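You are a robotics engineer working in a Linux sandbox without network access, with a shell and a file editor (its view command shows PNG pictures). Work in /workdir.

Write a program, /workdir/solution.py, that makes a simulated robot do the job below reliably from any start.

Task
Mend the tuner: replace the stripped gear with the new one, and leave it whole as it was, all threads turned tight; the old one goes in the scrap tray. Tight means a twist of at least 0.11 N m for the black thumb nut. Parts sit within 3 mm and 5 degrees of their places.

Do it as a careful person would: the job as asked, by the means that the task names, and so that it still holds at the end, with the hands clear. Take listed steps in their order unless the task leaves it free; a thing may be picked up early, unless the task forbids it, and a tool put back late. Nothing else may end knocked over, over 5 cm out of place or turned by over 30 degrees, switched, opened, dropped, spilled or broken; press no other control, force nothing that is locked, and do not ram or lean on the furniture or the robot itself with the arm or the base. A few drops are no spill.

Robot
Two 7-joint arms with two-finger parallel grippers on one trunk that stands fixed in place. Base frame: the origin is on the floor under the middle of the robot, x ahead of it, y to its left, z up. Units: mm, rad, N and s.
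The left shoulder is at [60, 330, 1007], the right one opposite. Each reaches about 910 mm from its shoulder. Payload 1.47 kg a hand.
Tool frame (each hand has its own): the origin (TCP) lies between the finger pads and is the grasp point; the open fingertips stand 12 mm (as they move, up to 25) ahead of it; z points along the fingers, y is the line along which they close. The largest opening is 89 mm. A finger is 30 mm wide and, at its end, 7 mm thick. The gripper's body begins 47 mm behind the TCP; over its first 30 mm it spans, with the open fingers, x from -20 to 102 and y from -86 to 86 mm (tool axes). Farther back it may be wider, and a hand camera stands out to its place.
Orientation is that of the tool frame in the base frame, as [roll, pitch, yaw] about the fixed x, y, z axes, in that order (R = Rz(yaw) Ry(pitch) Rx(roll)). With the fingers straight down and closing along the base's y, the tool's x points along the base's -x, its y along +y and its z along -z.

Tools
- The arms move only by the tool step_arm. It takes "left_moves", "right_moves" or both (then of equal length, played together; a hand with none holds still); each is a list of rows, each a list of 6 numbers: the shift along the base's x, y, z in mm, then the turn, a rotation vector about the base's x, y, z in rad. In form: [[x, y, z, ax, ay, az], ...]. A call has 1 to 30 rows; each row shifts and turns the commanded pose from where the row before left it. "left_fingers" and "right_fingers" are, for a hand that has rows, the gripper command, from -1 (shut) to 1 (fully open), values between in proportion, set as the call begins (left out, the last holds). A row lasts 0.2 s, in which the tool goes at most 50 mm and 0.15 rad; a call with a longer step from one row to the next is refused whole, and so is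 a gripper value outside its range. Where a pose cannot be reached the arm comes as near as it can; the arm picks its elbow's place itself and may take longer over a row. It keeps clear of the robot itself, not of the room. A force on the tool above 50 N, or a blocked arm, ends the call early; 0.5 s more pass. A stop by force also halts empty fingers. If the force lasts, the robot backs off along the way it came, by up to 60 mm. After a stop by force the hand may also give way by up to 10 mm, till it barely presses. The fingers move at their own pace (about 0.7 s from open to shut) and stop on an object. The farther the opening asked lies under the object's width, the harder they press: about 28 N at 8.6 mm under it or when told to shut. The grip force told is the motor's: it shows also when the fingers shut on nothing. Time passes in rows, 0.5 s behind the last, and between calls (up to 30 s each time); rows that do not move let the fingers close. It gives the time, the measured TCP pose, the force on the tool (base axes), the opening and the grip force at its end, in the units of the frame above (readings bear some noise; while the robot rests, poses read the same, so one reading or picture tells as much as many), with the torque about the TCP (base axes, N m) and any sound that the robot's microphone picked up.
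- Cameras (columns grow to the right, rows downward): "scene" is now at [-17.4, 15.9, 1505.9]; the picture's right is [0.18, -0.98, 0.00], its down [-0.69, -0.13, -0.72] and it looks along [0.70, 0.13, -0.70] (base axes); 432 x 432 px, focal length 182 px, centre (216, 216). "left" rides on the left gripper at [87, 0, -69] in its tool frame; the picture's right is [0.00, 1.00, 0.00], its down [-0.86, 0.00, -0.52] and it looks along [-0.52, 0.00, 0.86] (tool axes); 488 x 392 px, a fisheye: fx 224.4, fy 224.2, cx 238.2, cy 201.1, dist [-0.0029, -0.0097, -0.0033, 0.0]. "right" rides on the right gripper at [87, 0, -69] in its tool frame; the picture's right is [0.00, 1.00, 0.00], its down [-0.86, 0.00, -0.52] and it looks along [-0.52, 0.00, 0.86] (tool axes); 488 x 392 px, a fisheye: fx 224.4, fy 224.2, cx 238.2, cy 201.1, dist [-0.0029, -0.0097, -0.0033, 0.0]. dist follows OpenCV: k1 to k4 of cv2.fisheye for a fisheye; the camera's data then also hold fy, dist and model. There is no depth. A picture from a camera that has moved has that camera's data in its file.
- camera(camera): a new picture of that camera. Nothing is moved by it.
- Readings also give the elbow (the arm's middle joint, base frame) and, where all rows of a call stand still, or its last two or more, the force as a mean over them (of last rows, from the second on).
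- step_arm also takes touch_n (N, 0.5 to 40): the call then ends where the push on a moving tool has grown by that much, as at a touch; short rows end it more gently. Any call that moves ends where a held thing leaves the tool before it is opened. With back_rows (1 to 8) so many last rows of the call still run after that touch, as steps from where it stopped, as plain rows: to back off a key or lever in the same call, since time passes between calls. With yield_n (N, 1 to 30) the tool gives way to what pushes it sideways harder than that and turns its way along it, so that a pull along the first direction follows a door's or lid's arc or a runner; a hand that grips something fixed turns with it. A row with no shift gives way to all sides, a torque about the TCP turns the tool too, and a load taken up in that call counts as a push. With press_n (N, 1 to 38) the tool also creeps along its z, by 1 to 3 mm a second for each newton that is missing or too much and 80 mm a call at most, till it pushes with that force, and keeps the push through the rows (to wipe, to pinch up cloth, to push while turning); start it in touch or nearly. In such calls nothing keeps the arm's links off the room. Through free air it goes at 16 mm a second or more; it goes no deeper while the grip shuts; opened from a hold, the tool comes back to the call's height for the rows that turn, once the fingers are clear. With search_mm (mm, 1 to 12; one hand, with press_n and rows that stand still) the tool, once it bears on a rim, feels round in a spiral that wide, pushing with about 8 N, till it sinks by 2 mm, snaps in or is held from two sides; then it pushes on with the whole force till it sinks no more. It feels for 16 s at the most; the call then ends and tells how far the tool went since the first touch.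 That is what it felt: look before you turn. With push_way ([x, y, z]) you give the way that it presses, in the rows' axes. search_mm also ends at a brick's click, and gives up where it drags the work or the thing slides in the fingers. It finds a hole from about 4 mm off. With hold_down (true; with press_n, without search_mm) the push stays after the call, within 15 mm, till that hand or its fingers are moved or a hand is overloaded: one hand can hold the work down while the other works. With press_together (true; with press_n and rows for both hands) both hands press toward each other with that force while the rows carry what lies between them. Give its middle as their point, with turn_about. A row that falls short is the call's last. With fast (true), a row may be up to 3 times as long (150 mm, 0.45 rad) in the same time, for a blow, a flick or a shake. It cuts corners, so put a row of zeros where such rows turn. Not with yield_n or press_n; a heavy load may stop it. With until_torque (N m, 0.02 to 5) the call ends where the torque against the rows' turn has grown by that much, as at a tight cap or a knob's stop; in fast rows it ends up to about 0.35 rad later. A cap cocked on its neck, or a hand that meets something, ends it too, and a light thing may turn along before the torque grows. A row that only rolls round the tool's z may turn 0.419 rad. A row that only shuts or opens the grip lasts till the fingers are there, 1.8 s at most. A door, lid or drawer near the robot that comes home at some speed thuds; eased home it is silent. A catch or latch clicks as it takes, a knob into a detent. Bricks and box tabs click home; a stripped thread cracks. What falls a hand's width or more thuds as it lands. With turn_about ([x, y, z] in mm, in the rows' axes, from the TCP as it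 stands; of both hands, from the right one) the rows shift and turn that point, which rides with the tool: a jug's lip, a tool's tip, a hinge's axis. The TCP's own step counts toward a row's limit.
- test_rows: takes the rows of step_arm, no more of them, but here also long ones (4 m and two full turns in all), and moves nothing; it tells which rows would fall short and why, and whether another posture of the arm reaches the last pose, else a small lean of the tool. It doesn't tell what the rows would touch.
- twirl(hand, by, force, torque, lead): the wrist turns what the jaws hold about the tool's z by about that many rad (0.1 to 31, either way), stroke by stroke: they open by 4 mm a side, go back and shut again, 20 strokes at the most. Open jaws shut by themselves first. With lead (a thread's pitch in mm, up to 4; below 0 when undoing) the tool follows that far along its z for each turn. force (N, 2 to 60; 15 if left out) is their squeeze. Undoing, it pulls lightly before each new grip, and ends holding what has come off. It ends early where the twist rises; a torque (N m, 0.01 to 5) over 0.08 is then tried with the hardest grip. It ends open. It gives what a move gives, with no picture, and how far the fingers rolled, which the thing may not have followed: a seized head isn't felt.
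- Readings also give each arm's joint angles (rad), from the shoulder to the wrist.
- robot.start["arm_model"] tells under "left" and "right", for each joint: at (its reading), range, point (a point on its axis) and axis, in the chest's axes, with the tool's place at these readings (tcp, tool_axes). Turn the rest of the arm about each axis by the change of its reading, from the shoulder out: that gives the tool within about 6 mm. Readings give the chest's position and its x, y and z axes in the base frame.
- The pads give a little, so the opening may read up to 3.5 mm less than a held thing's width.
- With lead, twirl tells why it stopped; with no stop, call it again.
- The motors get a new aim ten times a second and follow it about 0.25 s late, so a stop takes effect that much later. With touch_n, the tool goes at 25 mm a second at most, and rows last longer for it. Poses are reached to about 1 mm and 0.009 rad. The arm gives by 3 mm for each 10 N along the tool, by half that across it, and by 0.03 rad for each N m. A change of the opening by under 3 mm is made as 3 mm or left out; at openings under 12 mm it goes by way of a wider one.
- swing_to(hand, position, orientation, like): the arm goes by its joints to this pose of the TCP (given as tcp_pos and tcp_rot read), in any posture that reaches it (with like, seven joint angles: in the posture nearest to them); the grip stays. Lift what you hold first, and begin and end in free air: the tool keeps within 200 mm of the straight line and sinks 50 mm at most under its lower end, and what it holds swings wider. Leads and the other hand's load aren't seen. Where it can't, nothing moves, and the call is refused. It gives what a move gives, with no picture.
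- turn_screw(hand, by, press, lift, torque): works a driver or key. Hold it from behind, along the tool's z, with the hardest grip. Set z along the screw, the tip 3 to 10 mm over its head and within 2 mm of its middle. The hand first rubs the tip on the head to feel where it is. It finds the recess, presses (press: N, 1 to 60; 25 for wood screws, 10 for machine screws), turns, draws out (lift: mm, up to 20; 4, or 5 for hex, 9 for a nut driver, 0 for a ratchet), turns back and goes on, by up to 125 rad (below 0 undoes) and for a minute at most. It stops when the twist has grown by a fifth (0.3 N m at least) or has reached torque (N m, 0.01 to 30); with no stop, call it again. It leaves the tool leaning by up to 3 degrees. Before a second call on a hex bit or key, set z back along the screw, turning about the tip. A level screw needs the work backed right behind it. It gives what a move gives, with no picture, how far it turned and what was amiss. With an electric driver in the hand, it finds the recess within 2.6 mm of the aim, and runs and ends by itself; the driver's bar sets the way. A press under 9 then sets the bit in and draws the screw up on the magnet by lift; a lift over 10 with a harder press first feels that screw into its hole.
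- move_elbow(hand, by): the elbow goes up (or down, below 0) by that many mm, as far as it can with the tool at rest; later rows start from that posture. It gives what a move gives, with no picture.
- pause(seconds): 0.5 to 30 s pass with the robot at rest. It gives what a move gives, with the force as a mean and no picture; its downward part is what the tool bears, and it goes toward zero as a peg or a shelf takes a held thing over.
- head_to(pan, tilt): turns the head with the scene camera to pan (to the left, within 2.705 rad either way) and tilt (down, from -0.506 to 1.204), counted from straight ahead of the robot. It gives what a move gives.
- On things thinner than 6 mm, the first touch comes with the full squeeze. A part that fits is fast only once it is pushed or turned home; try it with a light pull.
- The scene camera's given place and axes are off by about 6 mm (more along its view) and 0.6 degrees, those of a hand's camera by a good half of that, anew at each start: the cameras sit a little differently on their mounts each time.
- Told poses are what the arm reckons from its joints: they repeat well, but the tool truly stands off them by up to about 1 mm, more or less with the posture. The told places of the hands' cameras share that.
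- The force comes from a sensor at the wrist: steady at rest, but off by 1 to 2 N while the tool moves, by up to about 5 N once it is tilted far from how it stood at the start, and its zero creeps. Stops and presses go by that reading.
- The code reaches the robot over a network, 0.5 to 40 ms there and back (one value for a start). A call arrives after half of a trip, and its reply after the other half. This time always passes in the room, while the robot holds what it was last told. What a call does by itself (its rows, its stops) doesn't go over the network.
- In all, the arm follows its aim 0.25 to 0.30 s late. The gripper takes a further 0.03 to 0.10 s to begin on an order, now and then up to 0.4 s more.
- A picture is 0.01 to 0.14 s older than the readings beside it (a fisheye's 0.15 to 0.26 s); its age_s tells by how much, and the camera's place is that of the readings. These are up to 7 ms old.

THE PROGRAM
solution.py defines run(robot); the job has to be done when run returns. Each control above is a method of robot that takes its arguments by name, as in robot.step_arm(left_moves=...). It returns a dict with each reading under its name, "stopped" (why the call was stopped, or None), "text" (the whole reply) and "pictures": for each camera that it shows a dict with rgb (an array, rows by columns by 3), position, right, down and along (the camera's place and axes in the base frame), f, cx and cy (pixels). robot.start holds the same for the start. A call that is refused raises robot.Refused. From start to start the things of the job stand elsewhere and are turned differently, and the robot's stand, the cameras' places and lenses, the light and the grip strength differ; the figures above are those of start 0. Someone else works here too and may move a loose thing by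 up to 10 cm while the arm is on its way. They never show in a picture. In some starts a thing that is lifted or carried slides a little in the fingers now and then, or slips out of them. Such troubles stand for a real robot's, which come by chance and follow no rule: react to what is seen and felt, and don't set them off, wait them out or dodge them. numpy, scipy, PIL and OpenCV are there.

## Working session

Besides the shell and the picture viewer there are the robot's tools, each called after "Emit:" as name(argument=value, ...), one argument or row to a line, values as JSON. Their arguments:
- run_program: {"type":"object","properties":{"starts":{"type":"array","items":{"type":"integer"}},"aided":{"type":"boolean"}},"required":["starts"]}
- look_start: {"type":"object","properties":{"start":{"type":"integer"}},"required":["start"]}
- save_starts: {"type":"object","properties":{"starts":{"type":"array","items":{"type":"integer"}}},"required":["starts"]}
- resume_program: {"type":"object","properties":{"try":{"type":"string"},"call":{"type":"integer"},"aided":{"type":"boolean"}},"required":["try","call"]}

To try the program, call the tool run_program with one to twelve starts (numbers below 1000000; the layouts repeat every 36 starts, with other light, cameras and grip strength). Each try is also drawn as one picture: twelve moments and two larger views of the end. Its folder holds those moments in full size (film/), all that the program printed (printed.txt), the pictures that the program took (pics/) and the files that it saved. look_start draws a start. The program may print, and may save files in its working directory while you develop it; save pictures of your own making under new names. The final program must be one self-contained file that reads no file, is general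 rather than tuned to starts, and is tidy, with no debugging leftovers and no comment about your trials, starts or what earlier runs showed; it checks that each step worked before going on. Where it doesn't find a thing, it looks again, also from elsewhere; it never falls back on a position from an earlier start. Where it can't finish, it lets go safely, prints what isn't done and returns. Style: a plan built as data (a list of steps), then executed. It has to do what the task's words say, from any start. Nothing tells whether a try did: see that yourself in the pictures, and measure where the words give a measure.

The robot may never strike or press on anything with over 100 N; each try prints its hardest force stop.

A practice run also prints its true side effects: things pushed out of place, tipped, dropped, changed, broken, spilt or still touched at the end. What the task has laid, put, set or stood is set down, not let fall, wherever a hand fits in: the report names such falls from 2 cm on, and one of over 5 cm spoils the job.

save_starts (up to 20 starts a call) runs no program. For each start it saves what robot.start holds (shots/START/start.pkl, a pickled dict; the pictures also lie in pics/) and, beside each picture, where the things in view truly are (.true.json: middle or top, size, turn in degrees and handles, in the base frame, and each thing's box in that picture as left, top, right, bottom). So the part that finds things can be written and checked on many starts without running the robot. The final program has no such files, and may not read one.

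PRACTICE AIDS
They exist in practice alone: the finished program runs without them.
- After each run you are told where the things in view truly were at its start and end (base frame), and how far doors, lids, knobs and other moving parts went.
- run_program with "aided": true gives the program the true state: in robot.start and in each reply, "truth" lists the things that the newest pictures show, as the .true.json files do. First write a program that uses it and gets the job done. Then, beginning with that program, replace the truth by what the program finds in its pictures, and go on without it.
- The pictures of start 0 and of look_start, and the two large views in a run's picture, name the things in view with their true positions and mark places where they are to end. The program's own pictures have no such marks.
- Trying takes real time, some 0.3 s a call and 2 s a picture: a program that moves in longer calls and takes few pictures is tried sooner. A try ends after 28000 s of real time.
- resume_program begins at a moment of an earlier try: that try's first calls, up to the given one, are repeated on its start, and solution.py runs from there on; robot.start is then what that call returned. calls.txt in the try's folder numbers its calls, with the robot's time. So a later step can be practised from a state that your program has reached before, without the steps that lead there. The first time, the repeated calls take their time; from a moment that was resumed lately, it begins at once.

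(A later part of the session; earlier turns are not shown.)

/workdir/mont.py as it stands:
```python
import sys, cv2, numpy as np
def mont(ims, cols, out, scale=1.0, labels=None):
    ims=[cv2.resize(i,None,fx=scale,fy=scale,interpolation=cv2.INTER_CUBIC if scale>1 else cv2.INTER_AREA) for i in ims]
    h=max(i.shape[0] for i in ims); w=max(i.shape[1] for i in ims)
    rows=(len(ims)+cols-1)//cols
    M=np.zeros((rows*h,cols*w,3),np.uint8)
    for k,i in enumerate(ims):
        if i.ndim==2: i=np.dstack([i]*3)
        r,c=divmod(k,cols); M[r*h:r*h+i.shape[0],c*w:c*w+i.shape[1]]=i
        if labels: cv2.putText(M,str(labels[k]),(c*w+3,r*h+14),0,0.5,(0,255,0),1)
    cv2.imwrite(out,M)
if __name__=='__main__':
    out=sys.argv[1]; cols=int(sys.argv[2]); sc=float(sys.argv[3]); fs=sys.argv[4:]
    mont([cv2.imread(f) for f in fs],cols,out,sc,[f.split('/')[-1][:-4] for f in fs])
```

View /workdir/v/a.png

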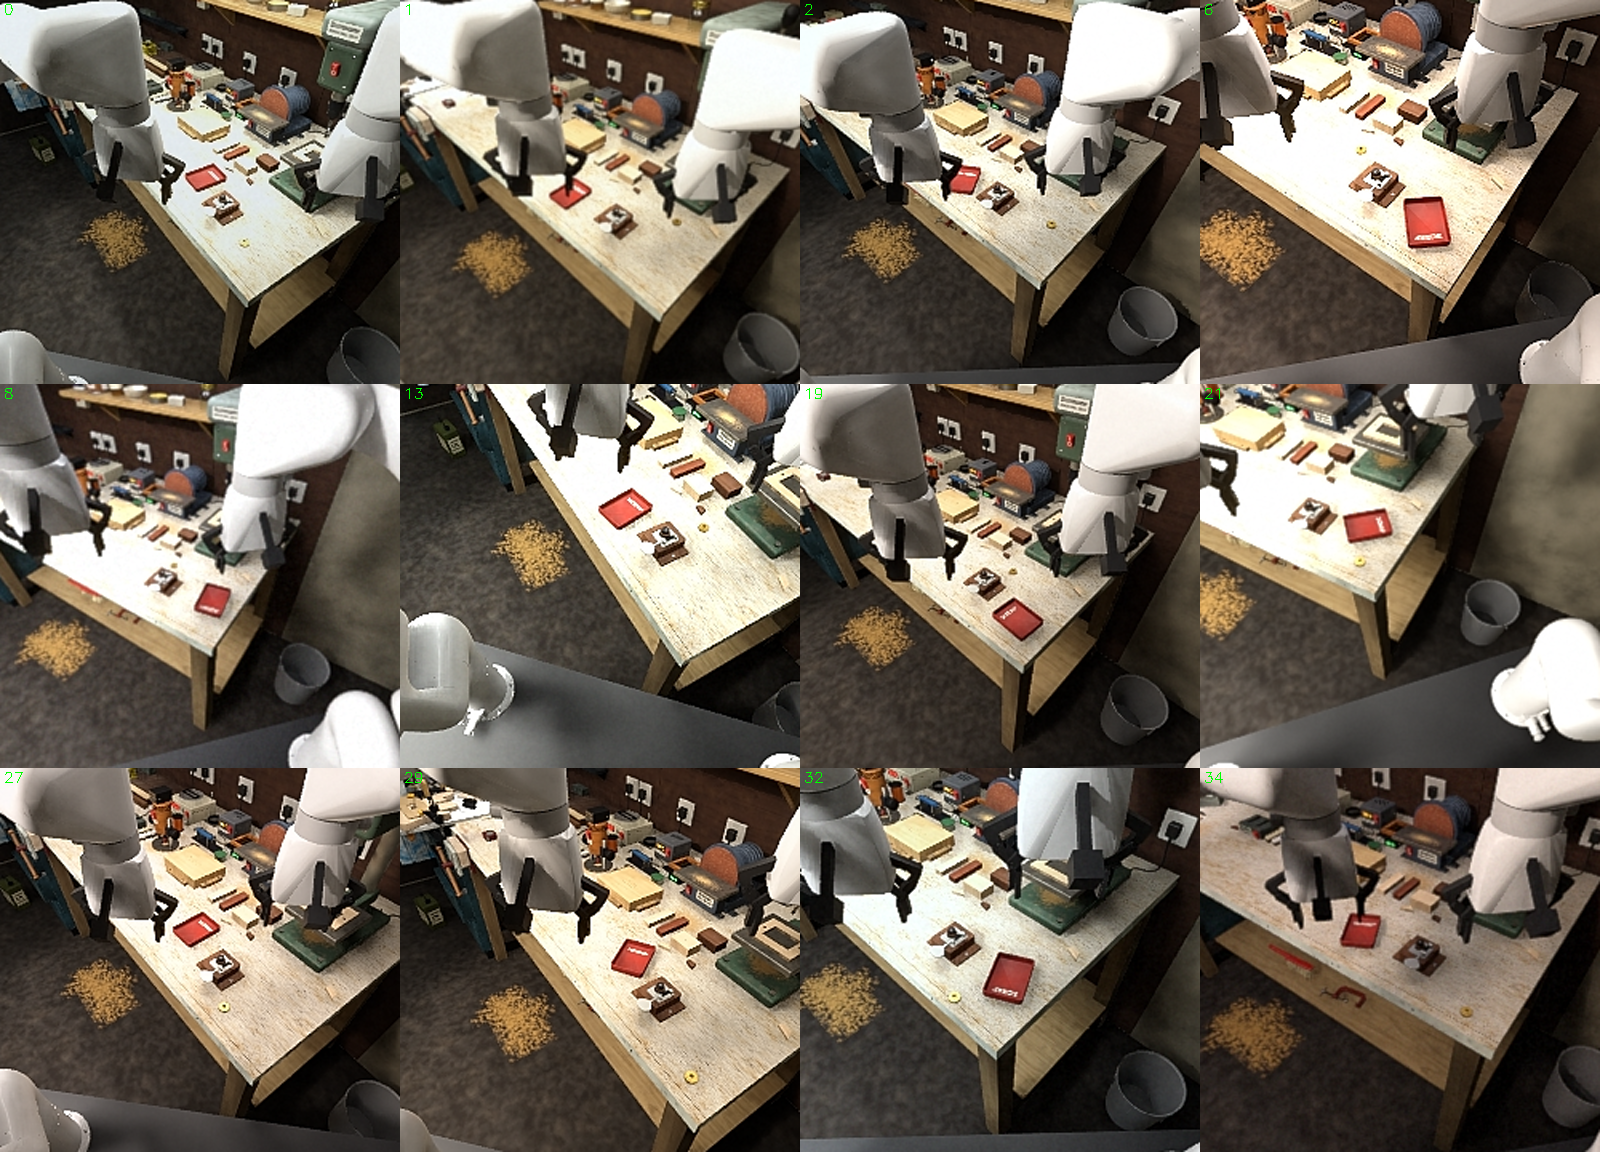

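```bash
cd /workdir; cat > lib.py <<'E'
import numpy as np, cv2, pickle
from scipy.spatial.transform import Rotation as Rot
def down(yaw, lean=0.0):
    return Rot.from_euler('z',yaw)*Rot.from_euler('y',lean)*Rot.from_matrix(np.diag([-1.,1,-1]))
class A:
    def __init__(s,robot,hand):
        s.r=robot; s.h=hand; s.last=robot.start; s.n=0; s.log=[]
    @property
    def pos(s): return np.array(s.last[s.h+'_tcp_pos'])
    @property
    def rot(s): return Rot.from_euler('xyz',s.last[s.h+'_tcp_rot'])
    def say(s,tag=''):
        l=s.last;h=s.h
        print(tag,'t',l['clock'],l[h+'_tcp_pos'],l[h+'_tcp_rot'],'F',l[h+'_ft_force'],'M',l[h+'_moment'],'open',l[h+'_opening'],l[h+'_grasp_force'],'stop',l['stopped'])
    def step(s,rows,fingers=None,**k):
        a={s.h+'_moves':[[float(x) for x in r] for r in rows]}
        if fingers is not None: a[s.h+'_fingers']=float(fingers)
        s.last=s.r.step_arm(**a,**k); return s.last
    def go(s,p,R=None,fingers=None,v=40,w=0.13,**k):
        d=np.array(p,float)-s.pos
        rv=(R*s.rot.inv()).as_rotvec() if R is not None else np.zeros(3)
        n=int(max(1,np.ceil(np.linalg.norm(d)/v),np.ceil(np.linalg.norm(rv)/w)))
        rows=[np.r_[d,rv]/n]*n
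        while rows:
            s.step(rows[:30],fingers,**k); rows=rows[30:]
            if s.last['stopped']: break
        return s.last
    def grip(s,mm,n=4):
        return s.step([[0]*6]*n,max(-1,min(1,mm/89*2-1)))
    def pic(s,name,cam=None):
        cam=cam or s.h
        r=s.r.camera(camera=cam); p=r['pictures'][cam]
        pickle.dump(dict(pic=p,truth=r.get('truth'),pos=s.pos,rot=s.last[s.h+'_tcp_rot'],opening=s.last[s.h+'_opening']),open(name+'.pkl','wb'))
        return p
def truth(robot):
    t=robot.start['truth']
    if isinstance(t,dict): t=t.get('things',t)
    return {x['name']:x for x in t}
E
cat lib.py > solution.py; cat >> solution.py <<'E'
def run(robot):
    print(robot.start['truth'])
    T=truth(robot)
    nut=np.array(T['stripped gear']['centre'])+[0,0,9]
    a=A(robot,'left')
    a.go(nut+[-30,0,150],down(0)); a.say(); print(a.last['text']); print(a.last.keys(), a.last['pictures'].keys())
    a.pic('a0')
    a.go(nut+[0,0,70],down(0)); a.say(); a.pic('a1')
    a.go(nut+[0,0,30],down(0)); a.say(); a.pic('a2')
    a.go(nut+[0,0,30],down(-np.pi/4)); a.say(); a.pic('a3')
    a.go(nut+[0,0,30],down(-np.pi/2)); a.say(); a.pic('a4')
    a.go(nut+[0,0,30],down(-np.pi*3/4)); a.say(); a.pic('a5')
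    a.go(nut+[0,0,30],down(0)); a.say()
    a.go(nut+[0,0,30],down(np.pi/4)); a.say(); a.pic('a6')
    a.go(nut+[50,50,30],down(np.pi/4)); a.say(); a.pic('a7')
    g=np.array(T['new gear']['centre'])
    a.go(nut+[0,0,100],down(0)); a.say()
    a.go(g+[0,0,150],down(0)); a.say(); a.pic('a8')
    a.go(g+[0,0,30],down(0)); a.say(); a.pic('a9')
    a.go(g+[70,0,30],down(0)); a.say(); a.pic('a10')
    a.go(g+[0,0,150],down(0)); a.say()
E
```

```text
(no output)
```

Emit:
run_program(
  starts=[0],
  aided=true,
)

```text
start 0: the program ran to its end; ended at 21 s after 25 calls; force stops 0; side effects: none; picture: runs/003_start0/film.png
truly, at the start (base frame, mm): new gear middle [483.0, -13.0, 865.0], turned 122.0 degrees; black thumb nut middle [601.0, 64.0, 914.0], turned -135.0 degrees; stripped gear middle [601.0, 64.0, 905.0], turned -135.0 degrees; scrap tray inside top [731.0, 137.0, 864.0], turned -140.0 degrees; maple chip middle [566.0, -226.0, 864.0], turned -158.0 degrees; drill switch middle [717.0, -165.0, 1249.0], turned to -12.0 degrees (shut -12.0, open 12.0); open gear tuner middle [577.0, 76.0, 893.0], turned -135.0 degrees; drill feed lever middle [705.0, -267.0, 1306.0], turned to -0.0 degrees (shut 0.0, open 100.0); drill chuck middle [757.0, -205.0, 1137.0], turned to 0.0 degrees (shut 0.0, open 360.0); drill quill middle [757.0, -205.0, 1210.0], slid to -0.0 (shut 0.0, open 60.0)
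truly, at the end (base frame, mm): new gear middle [483.0, -13.0, 865.0], turned 122.0 degrees; scrap tray inside top [731.0, 137.0, 864.0], turned -140.0 degrees; open gear tuner middle [577.0, 76.0, 893.0], turned -135.0 degrees; maple chip middle [566.0, -226.0, 864.0], turned -158.0 degrees; walnut chip middle [742.0, -14.0, 865.0], turned -146.0 degrees; scrap tray middle [731.0, 137.0, 871.0], turned -140.0 degrees; drill chuck middle [757.0, -205.0, 1137.0], turned to 0.0 degrees (shut 0.0, open 360.0); maple heel block middle [813.0, 7.0, 875.0], turned -135.0 degrees; drill switch middle [717.0, -165.0, 1249.0], turned to -12.0 degrees (shut -12.0, open 12.0); drill quill middle [757.0, -205.0, 1210.0], slid to -0.0 (shut 0.0, open 60.0); walnut heel block middle [845.0, -67.0, 875.0], turned -135.0 degrees; drill feed lever middle [705.0, -267.0, 1306.0], turned to -0.0 degrees (shut 0.0, open 100.0); mahogany brace middle [893.0, 48.0, 869.0], turned -135.0 degrees
truly, parts that move: drill switch turns from -12 (shut) to 12 (open) degrees: -12 at the start, -12 to -12 on the way, -12 at the end; drill feed lever turns from 0 (shut) to 100 (open) degrees: -0 at the start, -0 to -0 on the way, -0 at the end; drill chuck turns from 0 (shut) to 360 (open) degrees: 0 at the start, 0 to 0 on the way, 0 at the end; drill quill slides from 0 (shut) to 60 (open) mm: -0 at the start, -0 to -0 on the way, -0 at the end; beige wood slides from 0 (shut) to 4 (open) mm: 0 at the start, 0 to 0 on the way, 0 at the end; beige wood slides from 0 (shut) to 15 (open) mm: 0 at the start, 0 to 0 on the way, 0 at the end
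 0.188, 1.501, -2.773]
left_elbow: [182.0, 229.1, 1259.0]
right_tcp_pos: [361.8, -148.2, 1151.2]
right_tcp_rot: [-3.14, 0.0, -3.14]
right_ft_force: [0.1, 0.0, 0.1]
right_moment: [0.01, 0.02, 0.01]
right_opening: 88.7
right_grasp_force: 0.0
right_joint angles: [1.049, -0.417, -0.368, 1.883, -0.148, 1.651, -2.447]
right_elbow: [39.9, -403.1, 1295.1]
left joints allow a turn about the tool's z of: [0.349, -6.283]
chest position: [-0.2, -0.0, 1007.2]
chest axes: [[1.0, 0.0, 0.0001], [0.0, 1.0, 0.0], [-0.0001, 0.0, 1.0]]
head pan, tilt: [0.185, 0.773]
dict_keys(['stopped', 'text', 'clock', 'left_tcp_pos', 'left_tcp_rot', 'left_ft_force', 'left_moment', 'left_opening', 'left_grasp_force', 'left_joint angles', 'left_elbow', 'right_tcp_pos', 'right_tcp_rot', 'right_ft_force', 'right_moment', 'right_opening', 'right_grasp_force', 'right_joint angles', 'right_elbow', "left joints allow a turn about the tool's z of", 'chest position', 'chest axes', 'head pan, tilt', 'truth', 'pictures']) dict_keys([])
 t 3.1 [600.5, 64.4, 985.7] [-3.136, 0.0, 3.14] F [0.3, -0.2, 0.3] M [0.02, 0.05, 0.0] open 88.7 0.0 stop None
 t 4.1 [600.3, 64.1, 942.7] [3.14, -0.002, 3.141] F [0.0, -0.2, -0.1] M [0.03, 0.0, 0.0] open 88.7 0.0 stop None
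 t 6.2 [602.1, 64.0, 944.9] [3.14, 0.003, 2.358] F [0.3, 0.0, 0.0] M [-0.01, 0.03, -0.01] open 88.7 0.1 stop None
 t 7.6 [601.2, 64.6, 943.7] [3.14, 0.002, 2.136] F [-0.1, -0.1, 0.2] M [0.01, -0.01, 0.0] open 88.7 0.1 stop None
 t 8.4 [601.0, 64.1, 943.9] [3.14, 0.002, 2.136] F [0.1, -0.1, -0.1] M [0.0, 0.03, 0.01] open 88.7 0.0 stop None
 t 10.6 [601.0, 64.2, 943.6] [3.14, 0.0, -3.138] F [0.2, -0.2, -0.1] M [0.01, 0.04, 0.0] open 88.7 0.0 stop None
 t 12.5 [600.9, 64.3, 944.5] [-3.138, 0.0, -2.358] F [0.2, -0.2, 0.2] M [0.04, 0.03, 0.0] open 88.7 0.1 stop None
 t 13.5 [651.3, 113.8, 944.6] [-3.14, -0.004, -2.361] F [-0.1, -0.3, 0.1] M [0.04, -0.01, 0.0] open 88.7 0.0 stop None
 t 15.4 [600.3, 64.2, 1013.5] [3.141, 0.008, -3.136] F [0.1, 0.0, -0.1] M [-0.01, 0.01, 0.0] open 88.7 0.0 stop None
 t 16.8 [483.4, -12.7, 1015.5] [3.141, 0.003, 3.138] F [0.5, 0.2, 0.0] M [-0.02, 0.05, 0.0] open 88.7 0.1 stop None
 t 18.2 [482.8, -13.6, 894.9] [3.142, -0.009, 3.138] F [0.2, 0.2, 0.3] M [-0.04, 0.04, 0.01] open 88.7 0.0 stop None
 t 19.1 [553.5, -12.8, 894.8] [3.138, -0.004, -3.136] F [0.1, -0.1, 0.1] M [0.01, 0.02, 0.0] open 88.7 0.1 stop None
 t 20.5 [483.4, -12.7, 1014.5] [-3.14, 0.005, 3.138] F [0.4, -0.1, 0.0] M [0.01, 0.05, 0.0] open 88.7 0.0 stop None
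```

```bash
cd /workdir; ls -R runs/003_start0 | head -80; cat runs/003_start0/calls.txt | cut -c1-200; head -c 3000 runs/003_start0/printed.txt
```

```text
runs/003_start0:
a0.pkl
a1.pkl
a10.pkl
a2.pkl
a3.pkl
a4.pkl
a5.pkl
a6.pkl
a7.pkl
a8.pkl
a9.pkl
calls.txt
film
film.png
pics
printed.txt
solution.py

runs/003_start0/film:
00_0s.png
01_0s.png
02_6s.png
03_6s.png
04_6s.png
05_13s.png
06_13s.png
07_18s.png
08_18s.png
09_18s.png
10_21s.png
11_21s.png

runs/003_start0/pics:
000_left.json
000_left.png
000_right.json
000_right.png
000_scene.json
000_scene.png
002_left.json
002_left.png
004_left.json
004_left.png
006_left.json
006_left.png
009_left.json
009_left.png
011_left.json
011_left.png
013_left.json
013_left.png
017_left.json
017_left.png
019_left.json
019_left.png
022_left.json
022_left.png
025_left.json
025_left.png
027_left.json
027_left.png
1 1.9 s step_arm
2 2.0 s camera
3 3.1 s step_arm
4 3.1 s camera
5 4.1 s step_arm
6 4.1 s camera
7 6.2 s step_arm
8 6.2 s camera
9 7.6 s step_arm
10 7.6 s camera
11 8.4 s step_arm
12 8.4 s camera
13 10.6 s step_arm
14 12.5 s step_arm
15 12.5 s camera
16 13.5 s step_arm
17 13.5 s camera
18 15.4 s step_arm
19 16.8 s step_arm
20 16.8 s camera
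21 18.2 s step_arm
22 18.2 s camera
23 19.1 s step_arm
24 19.2 s camera
25 20.5 s step_arm
[{'name': 'new gear', 'centre': [483.0, -13.0, 865.0], 'size': [28.0, 28.0, 10.0], 'yaw': 122.0, 'tilt': 0, 'foot_top_z': [860.0, 870.0]}, {'name': 'black thumb nut', 'centre': [601.0, 64.0, 914.0], 'size': [18.0, 18.0, 8.0], 'yaw': -135.0, 'tilt': 0, 'foot_top_z': [910.0, 918.0]}, {'name': 'stripped gear', 'centre': [601.0, 64.0, 905.0], 'size': [28.0, 28.0, 10.0], 'yaw': -135.0, 'tilt': 0, 'foot_top_z': [900.0, 910.0]}, {'name': 'scrap tray inside', 'top': [731.0, 137.0, 864.0], 'size': [80.0, 110.0], 'yaw': -140.0}, {'name': 'maple chip', 'centre': [566.0, -226.0, 864.0], 'size': [39.0, 18.0, 7.0], 'yaw': -158.0, 'tilt': 0, 'foot_top_z': [860.0, 867.0]}, {'name': 'drill switch', 'centre': [717.0, -165.0, 1249.0], 'moves': 'turns', 'axis': [0.71, 0.71, 0.0], 'pivot': [720.0, -168.0, 1250.0], 'now': -12.0, 'shut_open': [-12.0, 12.0]}, {'name': 'open gear tuner', 'centre': [577.0, 76.0, 893.0], 'size': [57.0, 99.0, 47.0], 'yaw': -135.0, 'tilt': 0, 'foot_top_z': [870.0, 917.0]}, {'name': 'drill feed lever', 'centre': [705.0, -267.0, 1306.0], 'handles': [[660.0, -253.0, 1385.0]], 'moves': 'turns', 'axis': [-0.71, -0.71, 0.0], 'pivot': [738.0, -280.0, 1245.0], 'now': -0.0, 'shut_open': [0.0, 100.0]}, {'name': 'drill chuck', 'centre': [757.0, -205.0, 1137.0], 'moves': 'turns', 'axis': [0.0, 0.0, -1.0], 'pivot': [757.0, -205.0, 1135.0], 'now': 0.0, 'shut_open': [0.0, 360.0]}, {'name': 'drill quill', 'centre': [757.0, -205.0, 1210.0], 'moves': 'slides', 'axis': [0.0, 0.0, -1.0], 'now': -0.0, 'shut_open': [0.0, 60.0]}]
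 t 1.9 [572.0, 63.4, 1063.6] [3.138, 0.0, -3.141] F [0.4, 0.4, 0.3] M [-0.06, 0.06, 0.0] open 88.7 0.1 stop None
clock: 1.9
left_tcp_pos: [572.0, 63.4, 1063.6]
left_tcp_rot: [3.138, 0.0, -3.141]
left_ft_force: [0.4, 0.4, 0.3]
left_moment: [-0.06, 0.06, 0.0]
left_opening: 88.7
left_grasp_force: 0.1
left_joint angles: [0.853, 0.401, -0.506, 1.286, 0.188, 1.501, -2.773]
left_elbow: [182.0, 229.1, 1259.0]
right_tcp_pos: [361.8, -148.2, 1151.2]
right_tcp_rot: [-3.14, 0.0, -3.14]
right_ft_force: [0.1, 0.0, 0.1]
right_moment: [0.01, 0.02, 0.01]
right_opening: 88.7
right_grasp_force: 0.0
right_joint angles: [1.049, -0.417, -0.368, 1.883, -0.148, 1.651, -2.447]
right_elbow: [39.9, -403.1, 1295.1]
left joints allow a turn about the tool's z of: [0.349, -6.283]
chest position: [-0.2, -0.0, 1007.2]
chest axes: [[1.0, 0.0, 0.0001], [0.0, 1.0, 0.0], [-0.0001, 0.0, 1.0]]
head pan, tilt: [0.185, 0.773]
dict_keys(['stopped', 'text', 'clock', 'left_tcp_pos', 'left_tcp_rot', 'left_ft_force', 'left_moment', 'left_opening', 'left_grasp_force', 'left_joint angles', 'left_elbow', 'right_tcp_pos', 'right_tcp_rot', 'right_ft_force', 'right_moment', 'right_opening', 'right_grasp_force', 'right_joint angles', 'right_elbow', "left joints allow a turn about the tool's z of", 'chest position', 'chest axes', 'head pan, tilt', 'truth', 'pictures']) dict_keys([])
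 t 3.1 [600.5, 64.4, 985.7] [-3.136, 0.0, 3.14] F [0.3, -0.2, 0.3] M [0.02, 0.05, 0.0] open 88.7 0.0 stop Non
```

View /workdir/runs/003_start0/film.png

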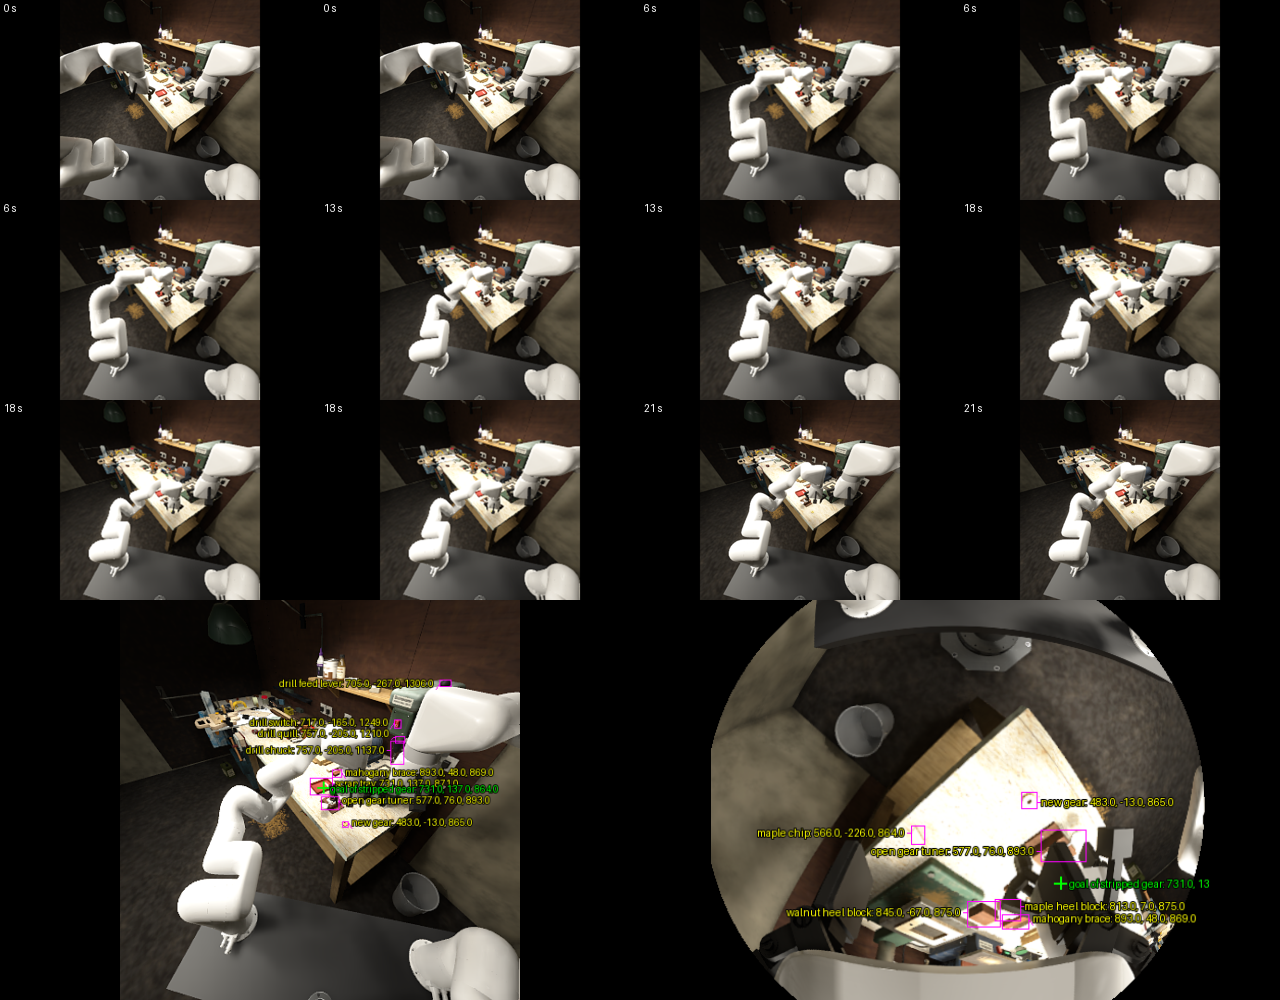

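```bash
cd /workdir; python3 -c "
from mont import *
import pickle
ims=[pickle.load(open(f'runs/003_start0/a{k}.pkl','rb'))['pic']['rgb'][:,:,::-1].copy() for k in [0,1,2,3,6,7,8,9,10]]
mont(ims,3,'v/a.png',1.0,[0,1,2,3,6,7,8,9,10])
mont([ims[k][110:290,150:330] for k in [2,3,4]]+[ims[5][20:200,150:330],ims[7][110:290,150:330],ims[8][10:190,150:330]],3,'v/b.png',3.0)
"
```

```text
(no output)
```

View /workdir/v/a.png

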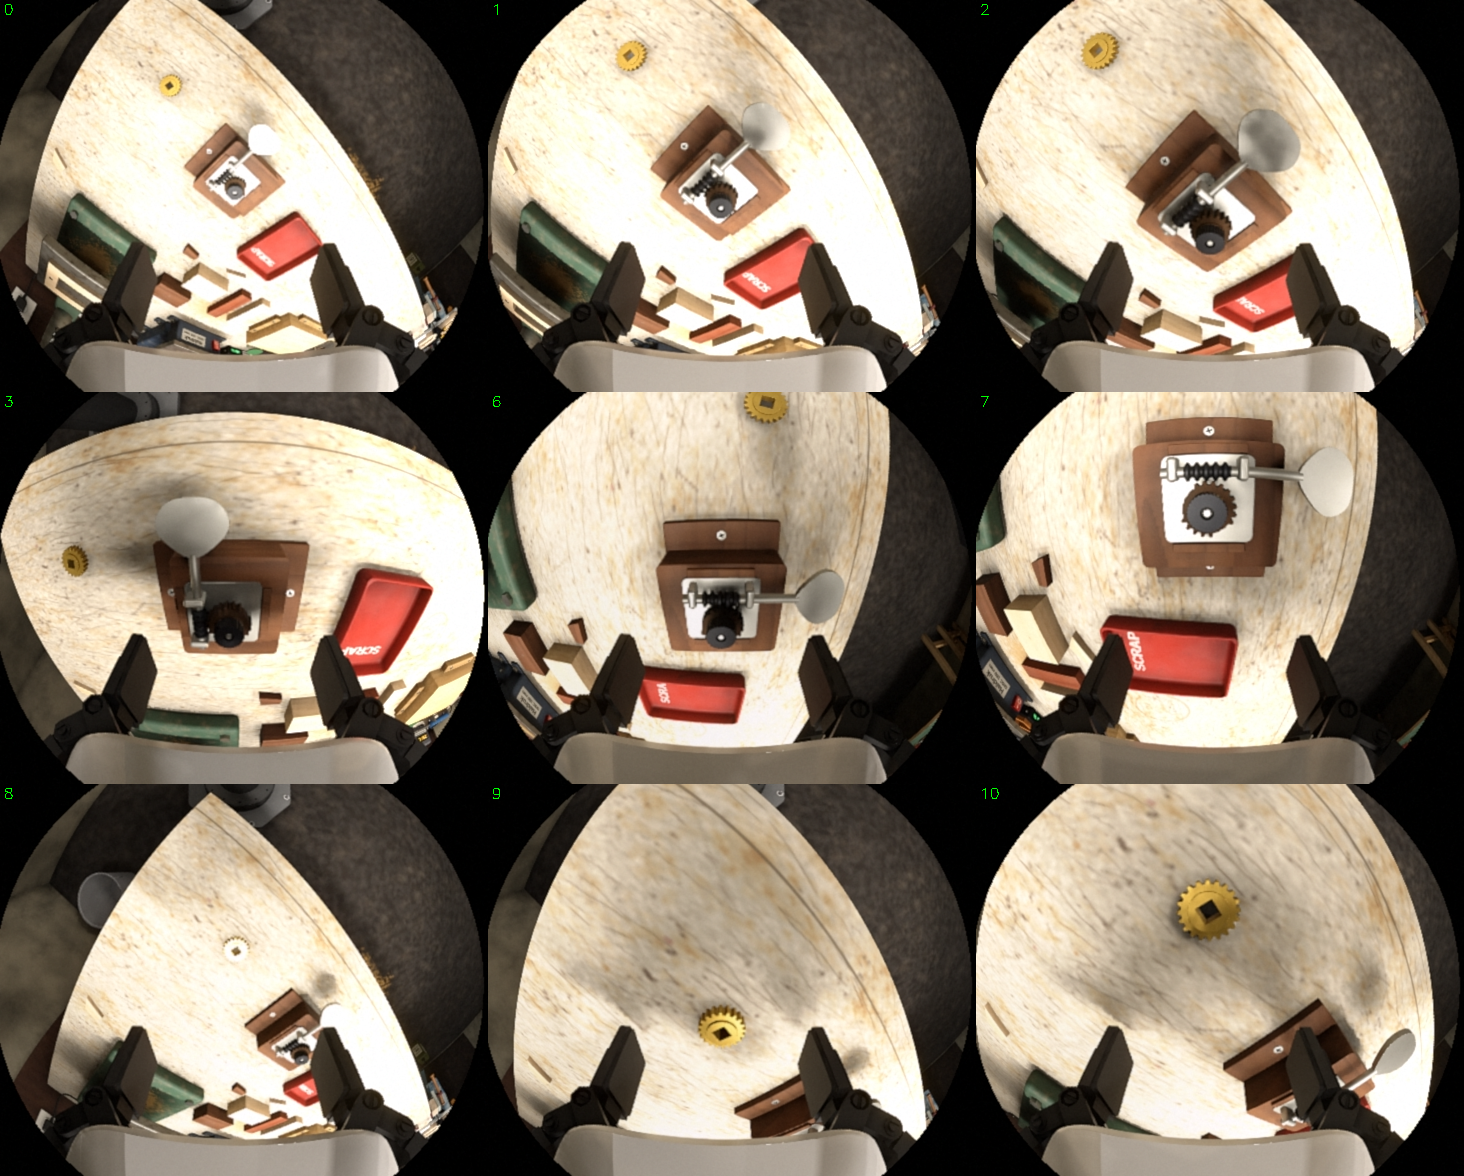

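View /workdir/v/b.png

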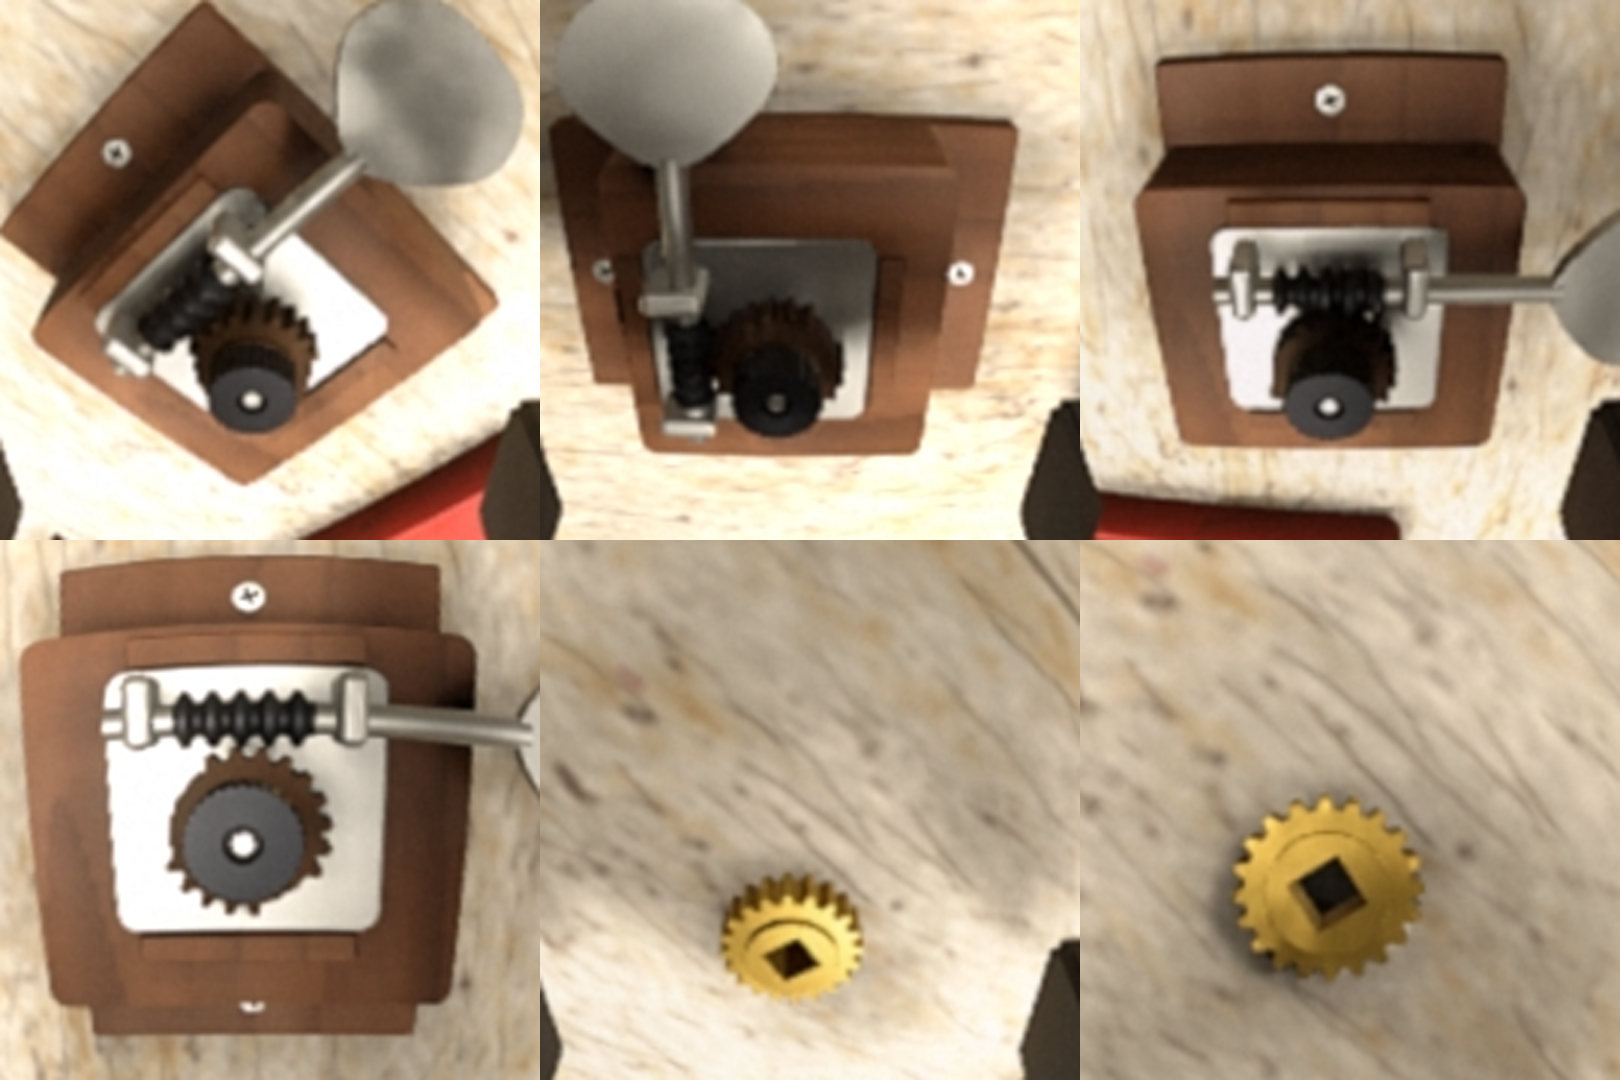

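```bash
cd /workdir; cat > geo.py <<'E'
import numpy as np, cv2, pickle
def project(p,X):
    X=np.asarray(X,float); d=X-np.array(p['position'])
    x=d@np.array(p['right']); y=d@np.array(p['down']); z=d@np.array(p['along'])
    if p.get('model')=='fisheye':
        r=np.hypot(x,y)+1e-12; th=np.arctan2(r,z); k=p['dist']
        td=th*(1+k[0]*th**2+k[1]*th**4+k[2]*th**6+k[3]*th**8)
        return np.stack([p['cx']+p['f']*td*x/r,p['cy']+p['fy']*td*y/r],-1)
    return np.stack([p['cx']+p['f']*x/z,p['cy']+p['f']*y/z],-1)
def ray(p,uv):
    uv=np.asarray(uv,float)
    a=(uv[...,0]-p['cx'])/p['f']; b=(uv[...,1]-p['cy'])/p.get('fy',p['f'])
    if p.get('model')=='fisheye':
        td=np.hypot(a,b)+1e-12; th=td.copy(); k=p['dist']
        for _ in range(8): th=td/(1+k[0]*th**2+k[1]*th**4+k[2]*th**6+k[3]*th**8)
        v=np.stack([np.sin(th)*a/td,np.sin(th)*b/td,np.cos(th)],-1)
    else:
        v=np.stack([a,b,np.ones_like(a)],-1); v/=np.linalg.norm(v,axis=-1,keepdims=True)
    return v@np.array([p['right'],p['down'],p['along']])
def ortho(p,c,half,res,yaw=0,ex=None,ey=None):
    n=int(2*half/res); g=(np.arange(n)-(n-1)/2)*res
    if ex is None:
        ex=np.array([np.cos(yaw),np.sin(yaw),0]); ey=np.array([np.sin(yaw),-np.cos(yaw),0])
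    X=np.array(c,float)+g[None,:,None]*np.array(ex)+g[:,None,None]*np.array(ey)
    uv=project(p,X).astype(np.float32)
    return cv2.remap(p['rgb'],uv[...,0],uv[...,1],cv2.INTER_CUBIC)[:,:,::-1].copy()
def grid(im,half,res,step=5):
    im=im.copy(); n=im.shape[0]; o=im.copy()
    for k in range(-int(half//step),int(half//step)+1):
        q=int(round((n-1)/2+k*step/res))
        col=(0,255,0) if k==0 else (255,255,0)
        cv2.line(o,(q,0),(q,n),col,1); cv2.line(o,(0,q),(n,q),col,1)
        if k%2==0:
            cv2.putText(im,str(k*step),(q+2,12),0,0.4,(0,0,255),1); cv2.putText(im,str(-k*step),(2,q-2),0,0.4,(0,0,255),1)
            cv2.putText(o,str(k*step),(q+2,12),0,0.4,(0,0,255),1); cv2.putText(o,str(-k*step),(2,q-2),0,0.4,(0,0,255),1)
    return cv2.addWeighted(im,0.7,o,0.3,0)
def L(f): return pickle.load(open(f,'rb'))
E
cat lib.py > solution.py; cat >> solution.py <<'E'
def run(robot):
    T=truth(robot)
    nut=np.array(T['stripped gear']['centre'])+[0,0,9]
    a=A(robot,'left')
    a.go(nut+[-30,0,150],down(0)); a.say()
    u=np.array([1,1,0])/2**.5; w=np.array([-1,1,0])/2**.5
    a.go(nut-70*u+[0,0,60],down(np.pi/4,-0.7)); a.say()
    a.go(nut-50*u+[0,0,35],down(np.pi/4,-0.7)); a.say(); a.pic('b0')
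    a.go(nut-30*u+[0,0,45],down(np.pi/4,-0.7)); a.say(); a.pic('b1')
    a.go(nut+[0,0,100],down(np.pi/4)); a.say()
    a.go(nut+[0,0,100],down(np.pi*3/4)); a.say()
    a.go(nut+[0,0,100],down(np.pi*5/4)); a.say()
    a.go(nut+[0,0,30],down(np.pi*5/4)); a.say(); a.pic('b2')
    a.go(nut+10*u+[0,0,45],down(np.pi*5/4,-0.5)); a.say(); a.pic('b3')
    a.go(nut+[0,0,100],down(np.pi*3/4)); a.say()
    a.go(nut-30*w+[0,0,45],down(np.pi*3/4,-0.6)); a.say(); a.pic('b4')
    a.go(nut+[0,0,100],down(np.pi*3/4)); a.say()
    a.go(nut+[0,0,100],down(0)); a.say()
    a.go(nut+[-50,50,150],down(-0.3,-0.8)); a.say(); a.pic('b5')
    a.go(nut+[-100,0,150],down(-0.3,-0.8)); a.say(); a.pic('b6')
    a.go(nut+[-100,100,150],down(0)); a.say()
    b=A(robot,'right'); b.last=a.last
    b.go(b.pos+[-100,-150,0]); b.say()
    b.pic('s0','scene')
    print(robot.test_rows(left_moves=[[250,-200,-180,0,0,0]]))
E
```

```text
(no output)
```

Emit:
run_program(
  starts=[0],
  aided=true,
)

```text
start 0: the program ran to its end; ended at 38 s after 26 calls; force stops 0; side effects: none; picture: runs/004_start0/film.png
truly, at the start (base frame, mm): new gear middle [483.0, -13.0, 865.0], turned 122.0 degrees; black thumb nut middle [601.0, 64.0, 914.0], turned -135.0 degrees; stripped gear middle [601.0, 64.0, 905.0], turned -135.0 degrees; scrap tray inside top [731.0, 137.0, 864.0], turned -140.0 degrees; maple chip middle [566.0, -226.0, 864.0], turned -158.0 degrees; drill switch middle [717.0, -165.0, 1249.0], turned to -12.0 degrees (shut -12.0, open 12.0); open gear tuner middle [577.0, 76.0, 893.0], turned -135.0 degrees; drill feed lever middle [705.0, -267.0, 1306.0], turned to -0.0 degrees (shut 0.0, open 100.0); drill chuck middle [757.0, -205.0, 1137.0], turned to 0.0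 degrees (shut 0.0, open 360.0); drill quill middle [757.0, -205.0, 1210.0], slid to -0.0 (shut 0.0, open 60.0)
truly, at the end (base frame, mm): new gear middle [483.0, -13.0, 865.0], turned 122.0 degrees; black thumb nut middle [601.0, 64.0, 914.0], turned -135.0 degrees; stripped gear middle [601.0, 64.0, 905.0], turned -135.0 degrees; scrap tray inside top [731.0, 137.0, 864.0], turned -140.0 degrees; open gear tuner middle [577.0, 76.0, 893.0], turned -135.0 degrees; scrap tray middle [731.0, 137.0, 871.0], turned -140.0 degrees; walnut chip middle [742.0, -14.0, 865.0], turned -146.0 degrees; maple chip middle [803.0, 60.0, 865.0], turned -116.0 degrees; maple heel block middle [813.0, 7.0, 875.0], turned -135.0 degrees; maple chip middle [566.0, -226.0, 864.0], turned -158.0 degrees; drill switch middle [717.0, -165.0, 1249.0], turned to -12.0 degrees (shut -12.0, open 12.0)
truly, parts that move: drill switch turns from -12 (shut) to 12 (open) degrees: -12 at the start, -12 to -12 on the way, -12 at the end; drill feed lever turns from 0 (shut) to 100 (open) degrees: -0 at the start, -0 to -0 on the way, -0 at the end; drill chuck turns from 0 (shut) to 360 (open) degrees: 0 at the start, 0 to 0 on the way, 0 at the end; drill quill slides from 0 (shut) to 60 (open) mm: -0 at the start, -0 to -0 on the way, -0 at the end; beige wood slides from 0 (shut) to 15 (open) mm: 0 at the start, 0 to 0 on the way, 0 at the end
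0.801, 2.847] F [-1.4, 0.9, 0.3] M [-0.1, -0.1, -0.07] open 88.7 0.0 stop None
 t 33.3 [501.7, 63.5, 1064.2] [-3.138, 0.798, 2.849] F [-1.1, 1.1, 0.2] M [-0.11, -0.09, -0.09] open 88.7 0.0 stop None
 t 35.4 [501.3, 165.8, 1064.1] [-3.14, -0.002, 3.14] F [0.2, 0.0, 0.0] M [0.0, 0.04, 0.0] open 88.7 0.1 stop None
 t 37.8 [262.7, -297.1, 1150.7] [-3.14, -0.002, -3.14] F [0.1, -0.2, -0.2] M [0.03, 0.02, 0.0] open 88.7 0.0 stop None
{'stopped': None, 'text': 'left hand would fall short: row 1 (row 1: the arm is stretched; short by 92.0 mm and 0.0 rad; no clear posture reaches the last pose from here; it does with the tool turned by [-0.367, -0.367, 0.0] rad about the base axes)', 'left hand would fall short': 'row 1 (row 1: the arm is stretched; short by 92.0 mm and 0.0 rad; no clear posture reaches the last pose from here; it does with the tool turned by [-0.367, -0.367, 0.0] rad about the base axes)', 'truth': [{'name': 'new gear', 'centre': [483.0, -13.0, 865.0], 'size': [28.0, 28.0, 10.0], 'yaw': 122.0, 'tilt': 0, 'foot_top_z': [860.0, 870.0]}, {'name': 'black thumb nut', 'centre': [601.0, 64.0, 914.0], 'size': [18.0, 18.0, 8.0], 'yaw': -135.0, 'tilt': 0, 'foot_top_z': [910.0, 918.0]}, {'name': 'stripped gear', 'centre': [601.0, 64.0, 905.0], 'size': [28.0, 28.0, 10.0], 'yaw': -135.0, 'tilt': 0, 'foot_top_z': [900.0, 910.0]}, {'name': 'scrap tray inside', 'top': [731.0, 137.0, 864.0], 'size': [80.0, 110.0], 'yaw': -140.0}, {'name': 'open gear tuner', 'centre': [577.0, 76.0, 893.0], 'size': [57.0, 99.0, 47.0], 'yaw': -135.0, 'tilt': 0, 'foot_top_z': [870.0, 917.0]}, {'name': 'scrap tray', 'centre': [731.0, 137.0, 871.0], 'size': [90.0, 120.0, 22.0], 'yaw': -140.0, 'tilt': 0, 'foot_top_z': [860.0, 882.0]}, {'name': 'walnut chip', 'centre': [742.0, -14.0, 865.0], 'size': [30.0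, 17.0, 11.0], 'yaw': -146.0, 'tilt': 0, 'foot_top_z': [860.0, 871.0]}, {'name': 'maple chip', 'centre': [803.0, 60.0, 865.0], 'size': [39.0, 17.0, 11.0], 'yaw': -116.0, 'tilt': 0, 'foot_top_z': [860.0, 871.0]}, {'name': 'maple heel block', 'centre': [813.0, 7.0, 875.0], 'size': [70.0, 50.0, 30.0], 'yaw': -135.0, 'tilt': 0, 'foot_top_z': [860.0, 890.0]}, {'name': 'maple chip', 'centre': [566.0, -226.0, 864.0], 'size': [39.0, 18.0, 7.0], 'yaw': -158.0, 'tilt': 0, 'foot_top_z': [860.0, 867.0]}, {'name': 'drill switch', 'centre': [717.0, -165.0, 1249.0], 'moves': 'turns', 'axis': [0.71, 0.71, 0.0], 'pivot': [720.0, -168.0, 1250.0], 'now': -12.0, 'shut_open': [-12.0, 12.0]}], 'pictures': {}}
```

```bash
cd /workdir; python3 -c "
from mont import *
from geo import *
ims=[L(f'runs/004_start0/{k}.pkl')['pic']['rgb'][:,:,::-1].copy() for k in ['b0','b1','b2','b3','b4','b5','b6','s0']]
mont(ims,4,'v/a.png',0.85)
u=np.array([1,1,0])/2**.5; w=np.array([-1,1,0])/2**.5
c=np.array([601,63.8,910.])
o=[]
p=L('runs/003_start0/a7.pkl')['pic']
o.append(grid(ortho(p,c+[0,0,0],35,0.1,ex=w,ey=u),35,0.1))
for k,ex,off in [('b0',w,0),('b0',w,-19),('b3',-w,0)]:
    p=L(f'runs/004_start0/{k}.pkl')['pic']; print(p['position']-c)
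    o.append(grid(ortho(p,c+off*u,35,0.1,ex=ex,ey=[0,0,-1]),35,0.1))
mont(o,2,'v/b.png')
"
```

```text
[-113.8 -113.8   36.9]
[-113.8 -113.8   36.9]
[85.  84.2 67.6]
```

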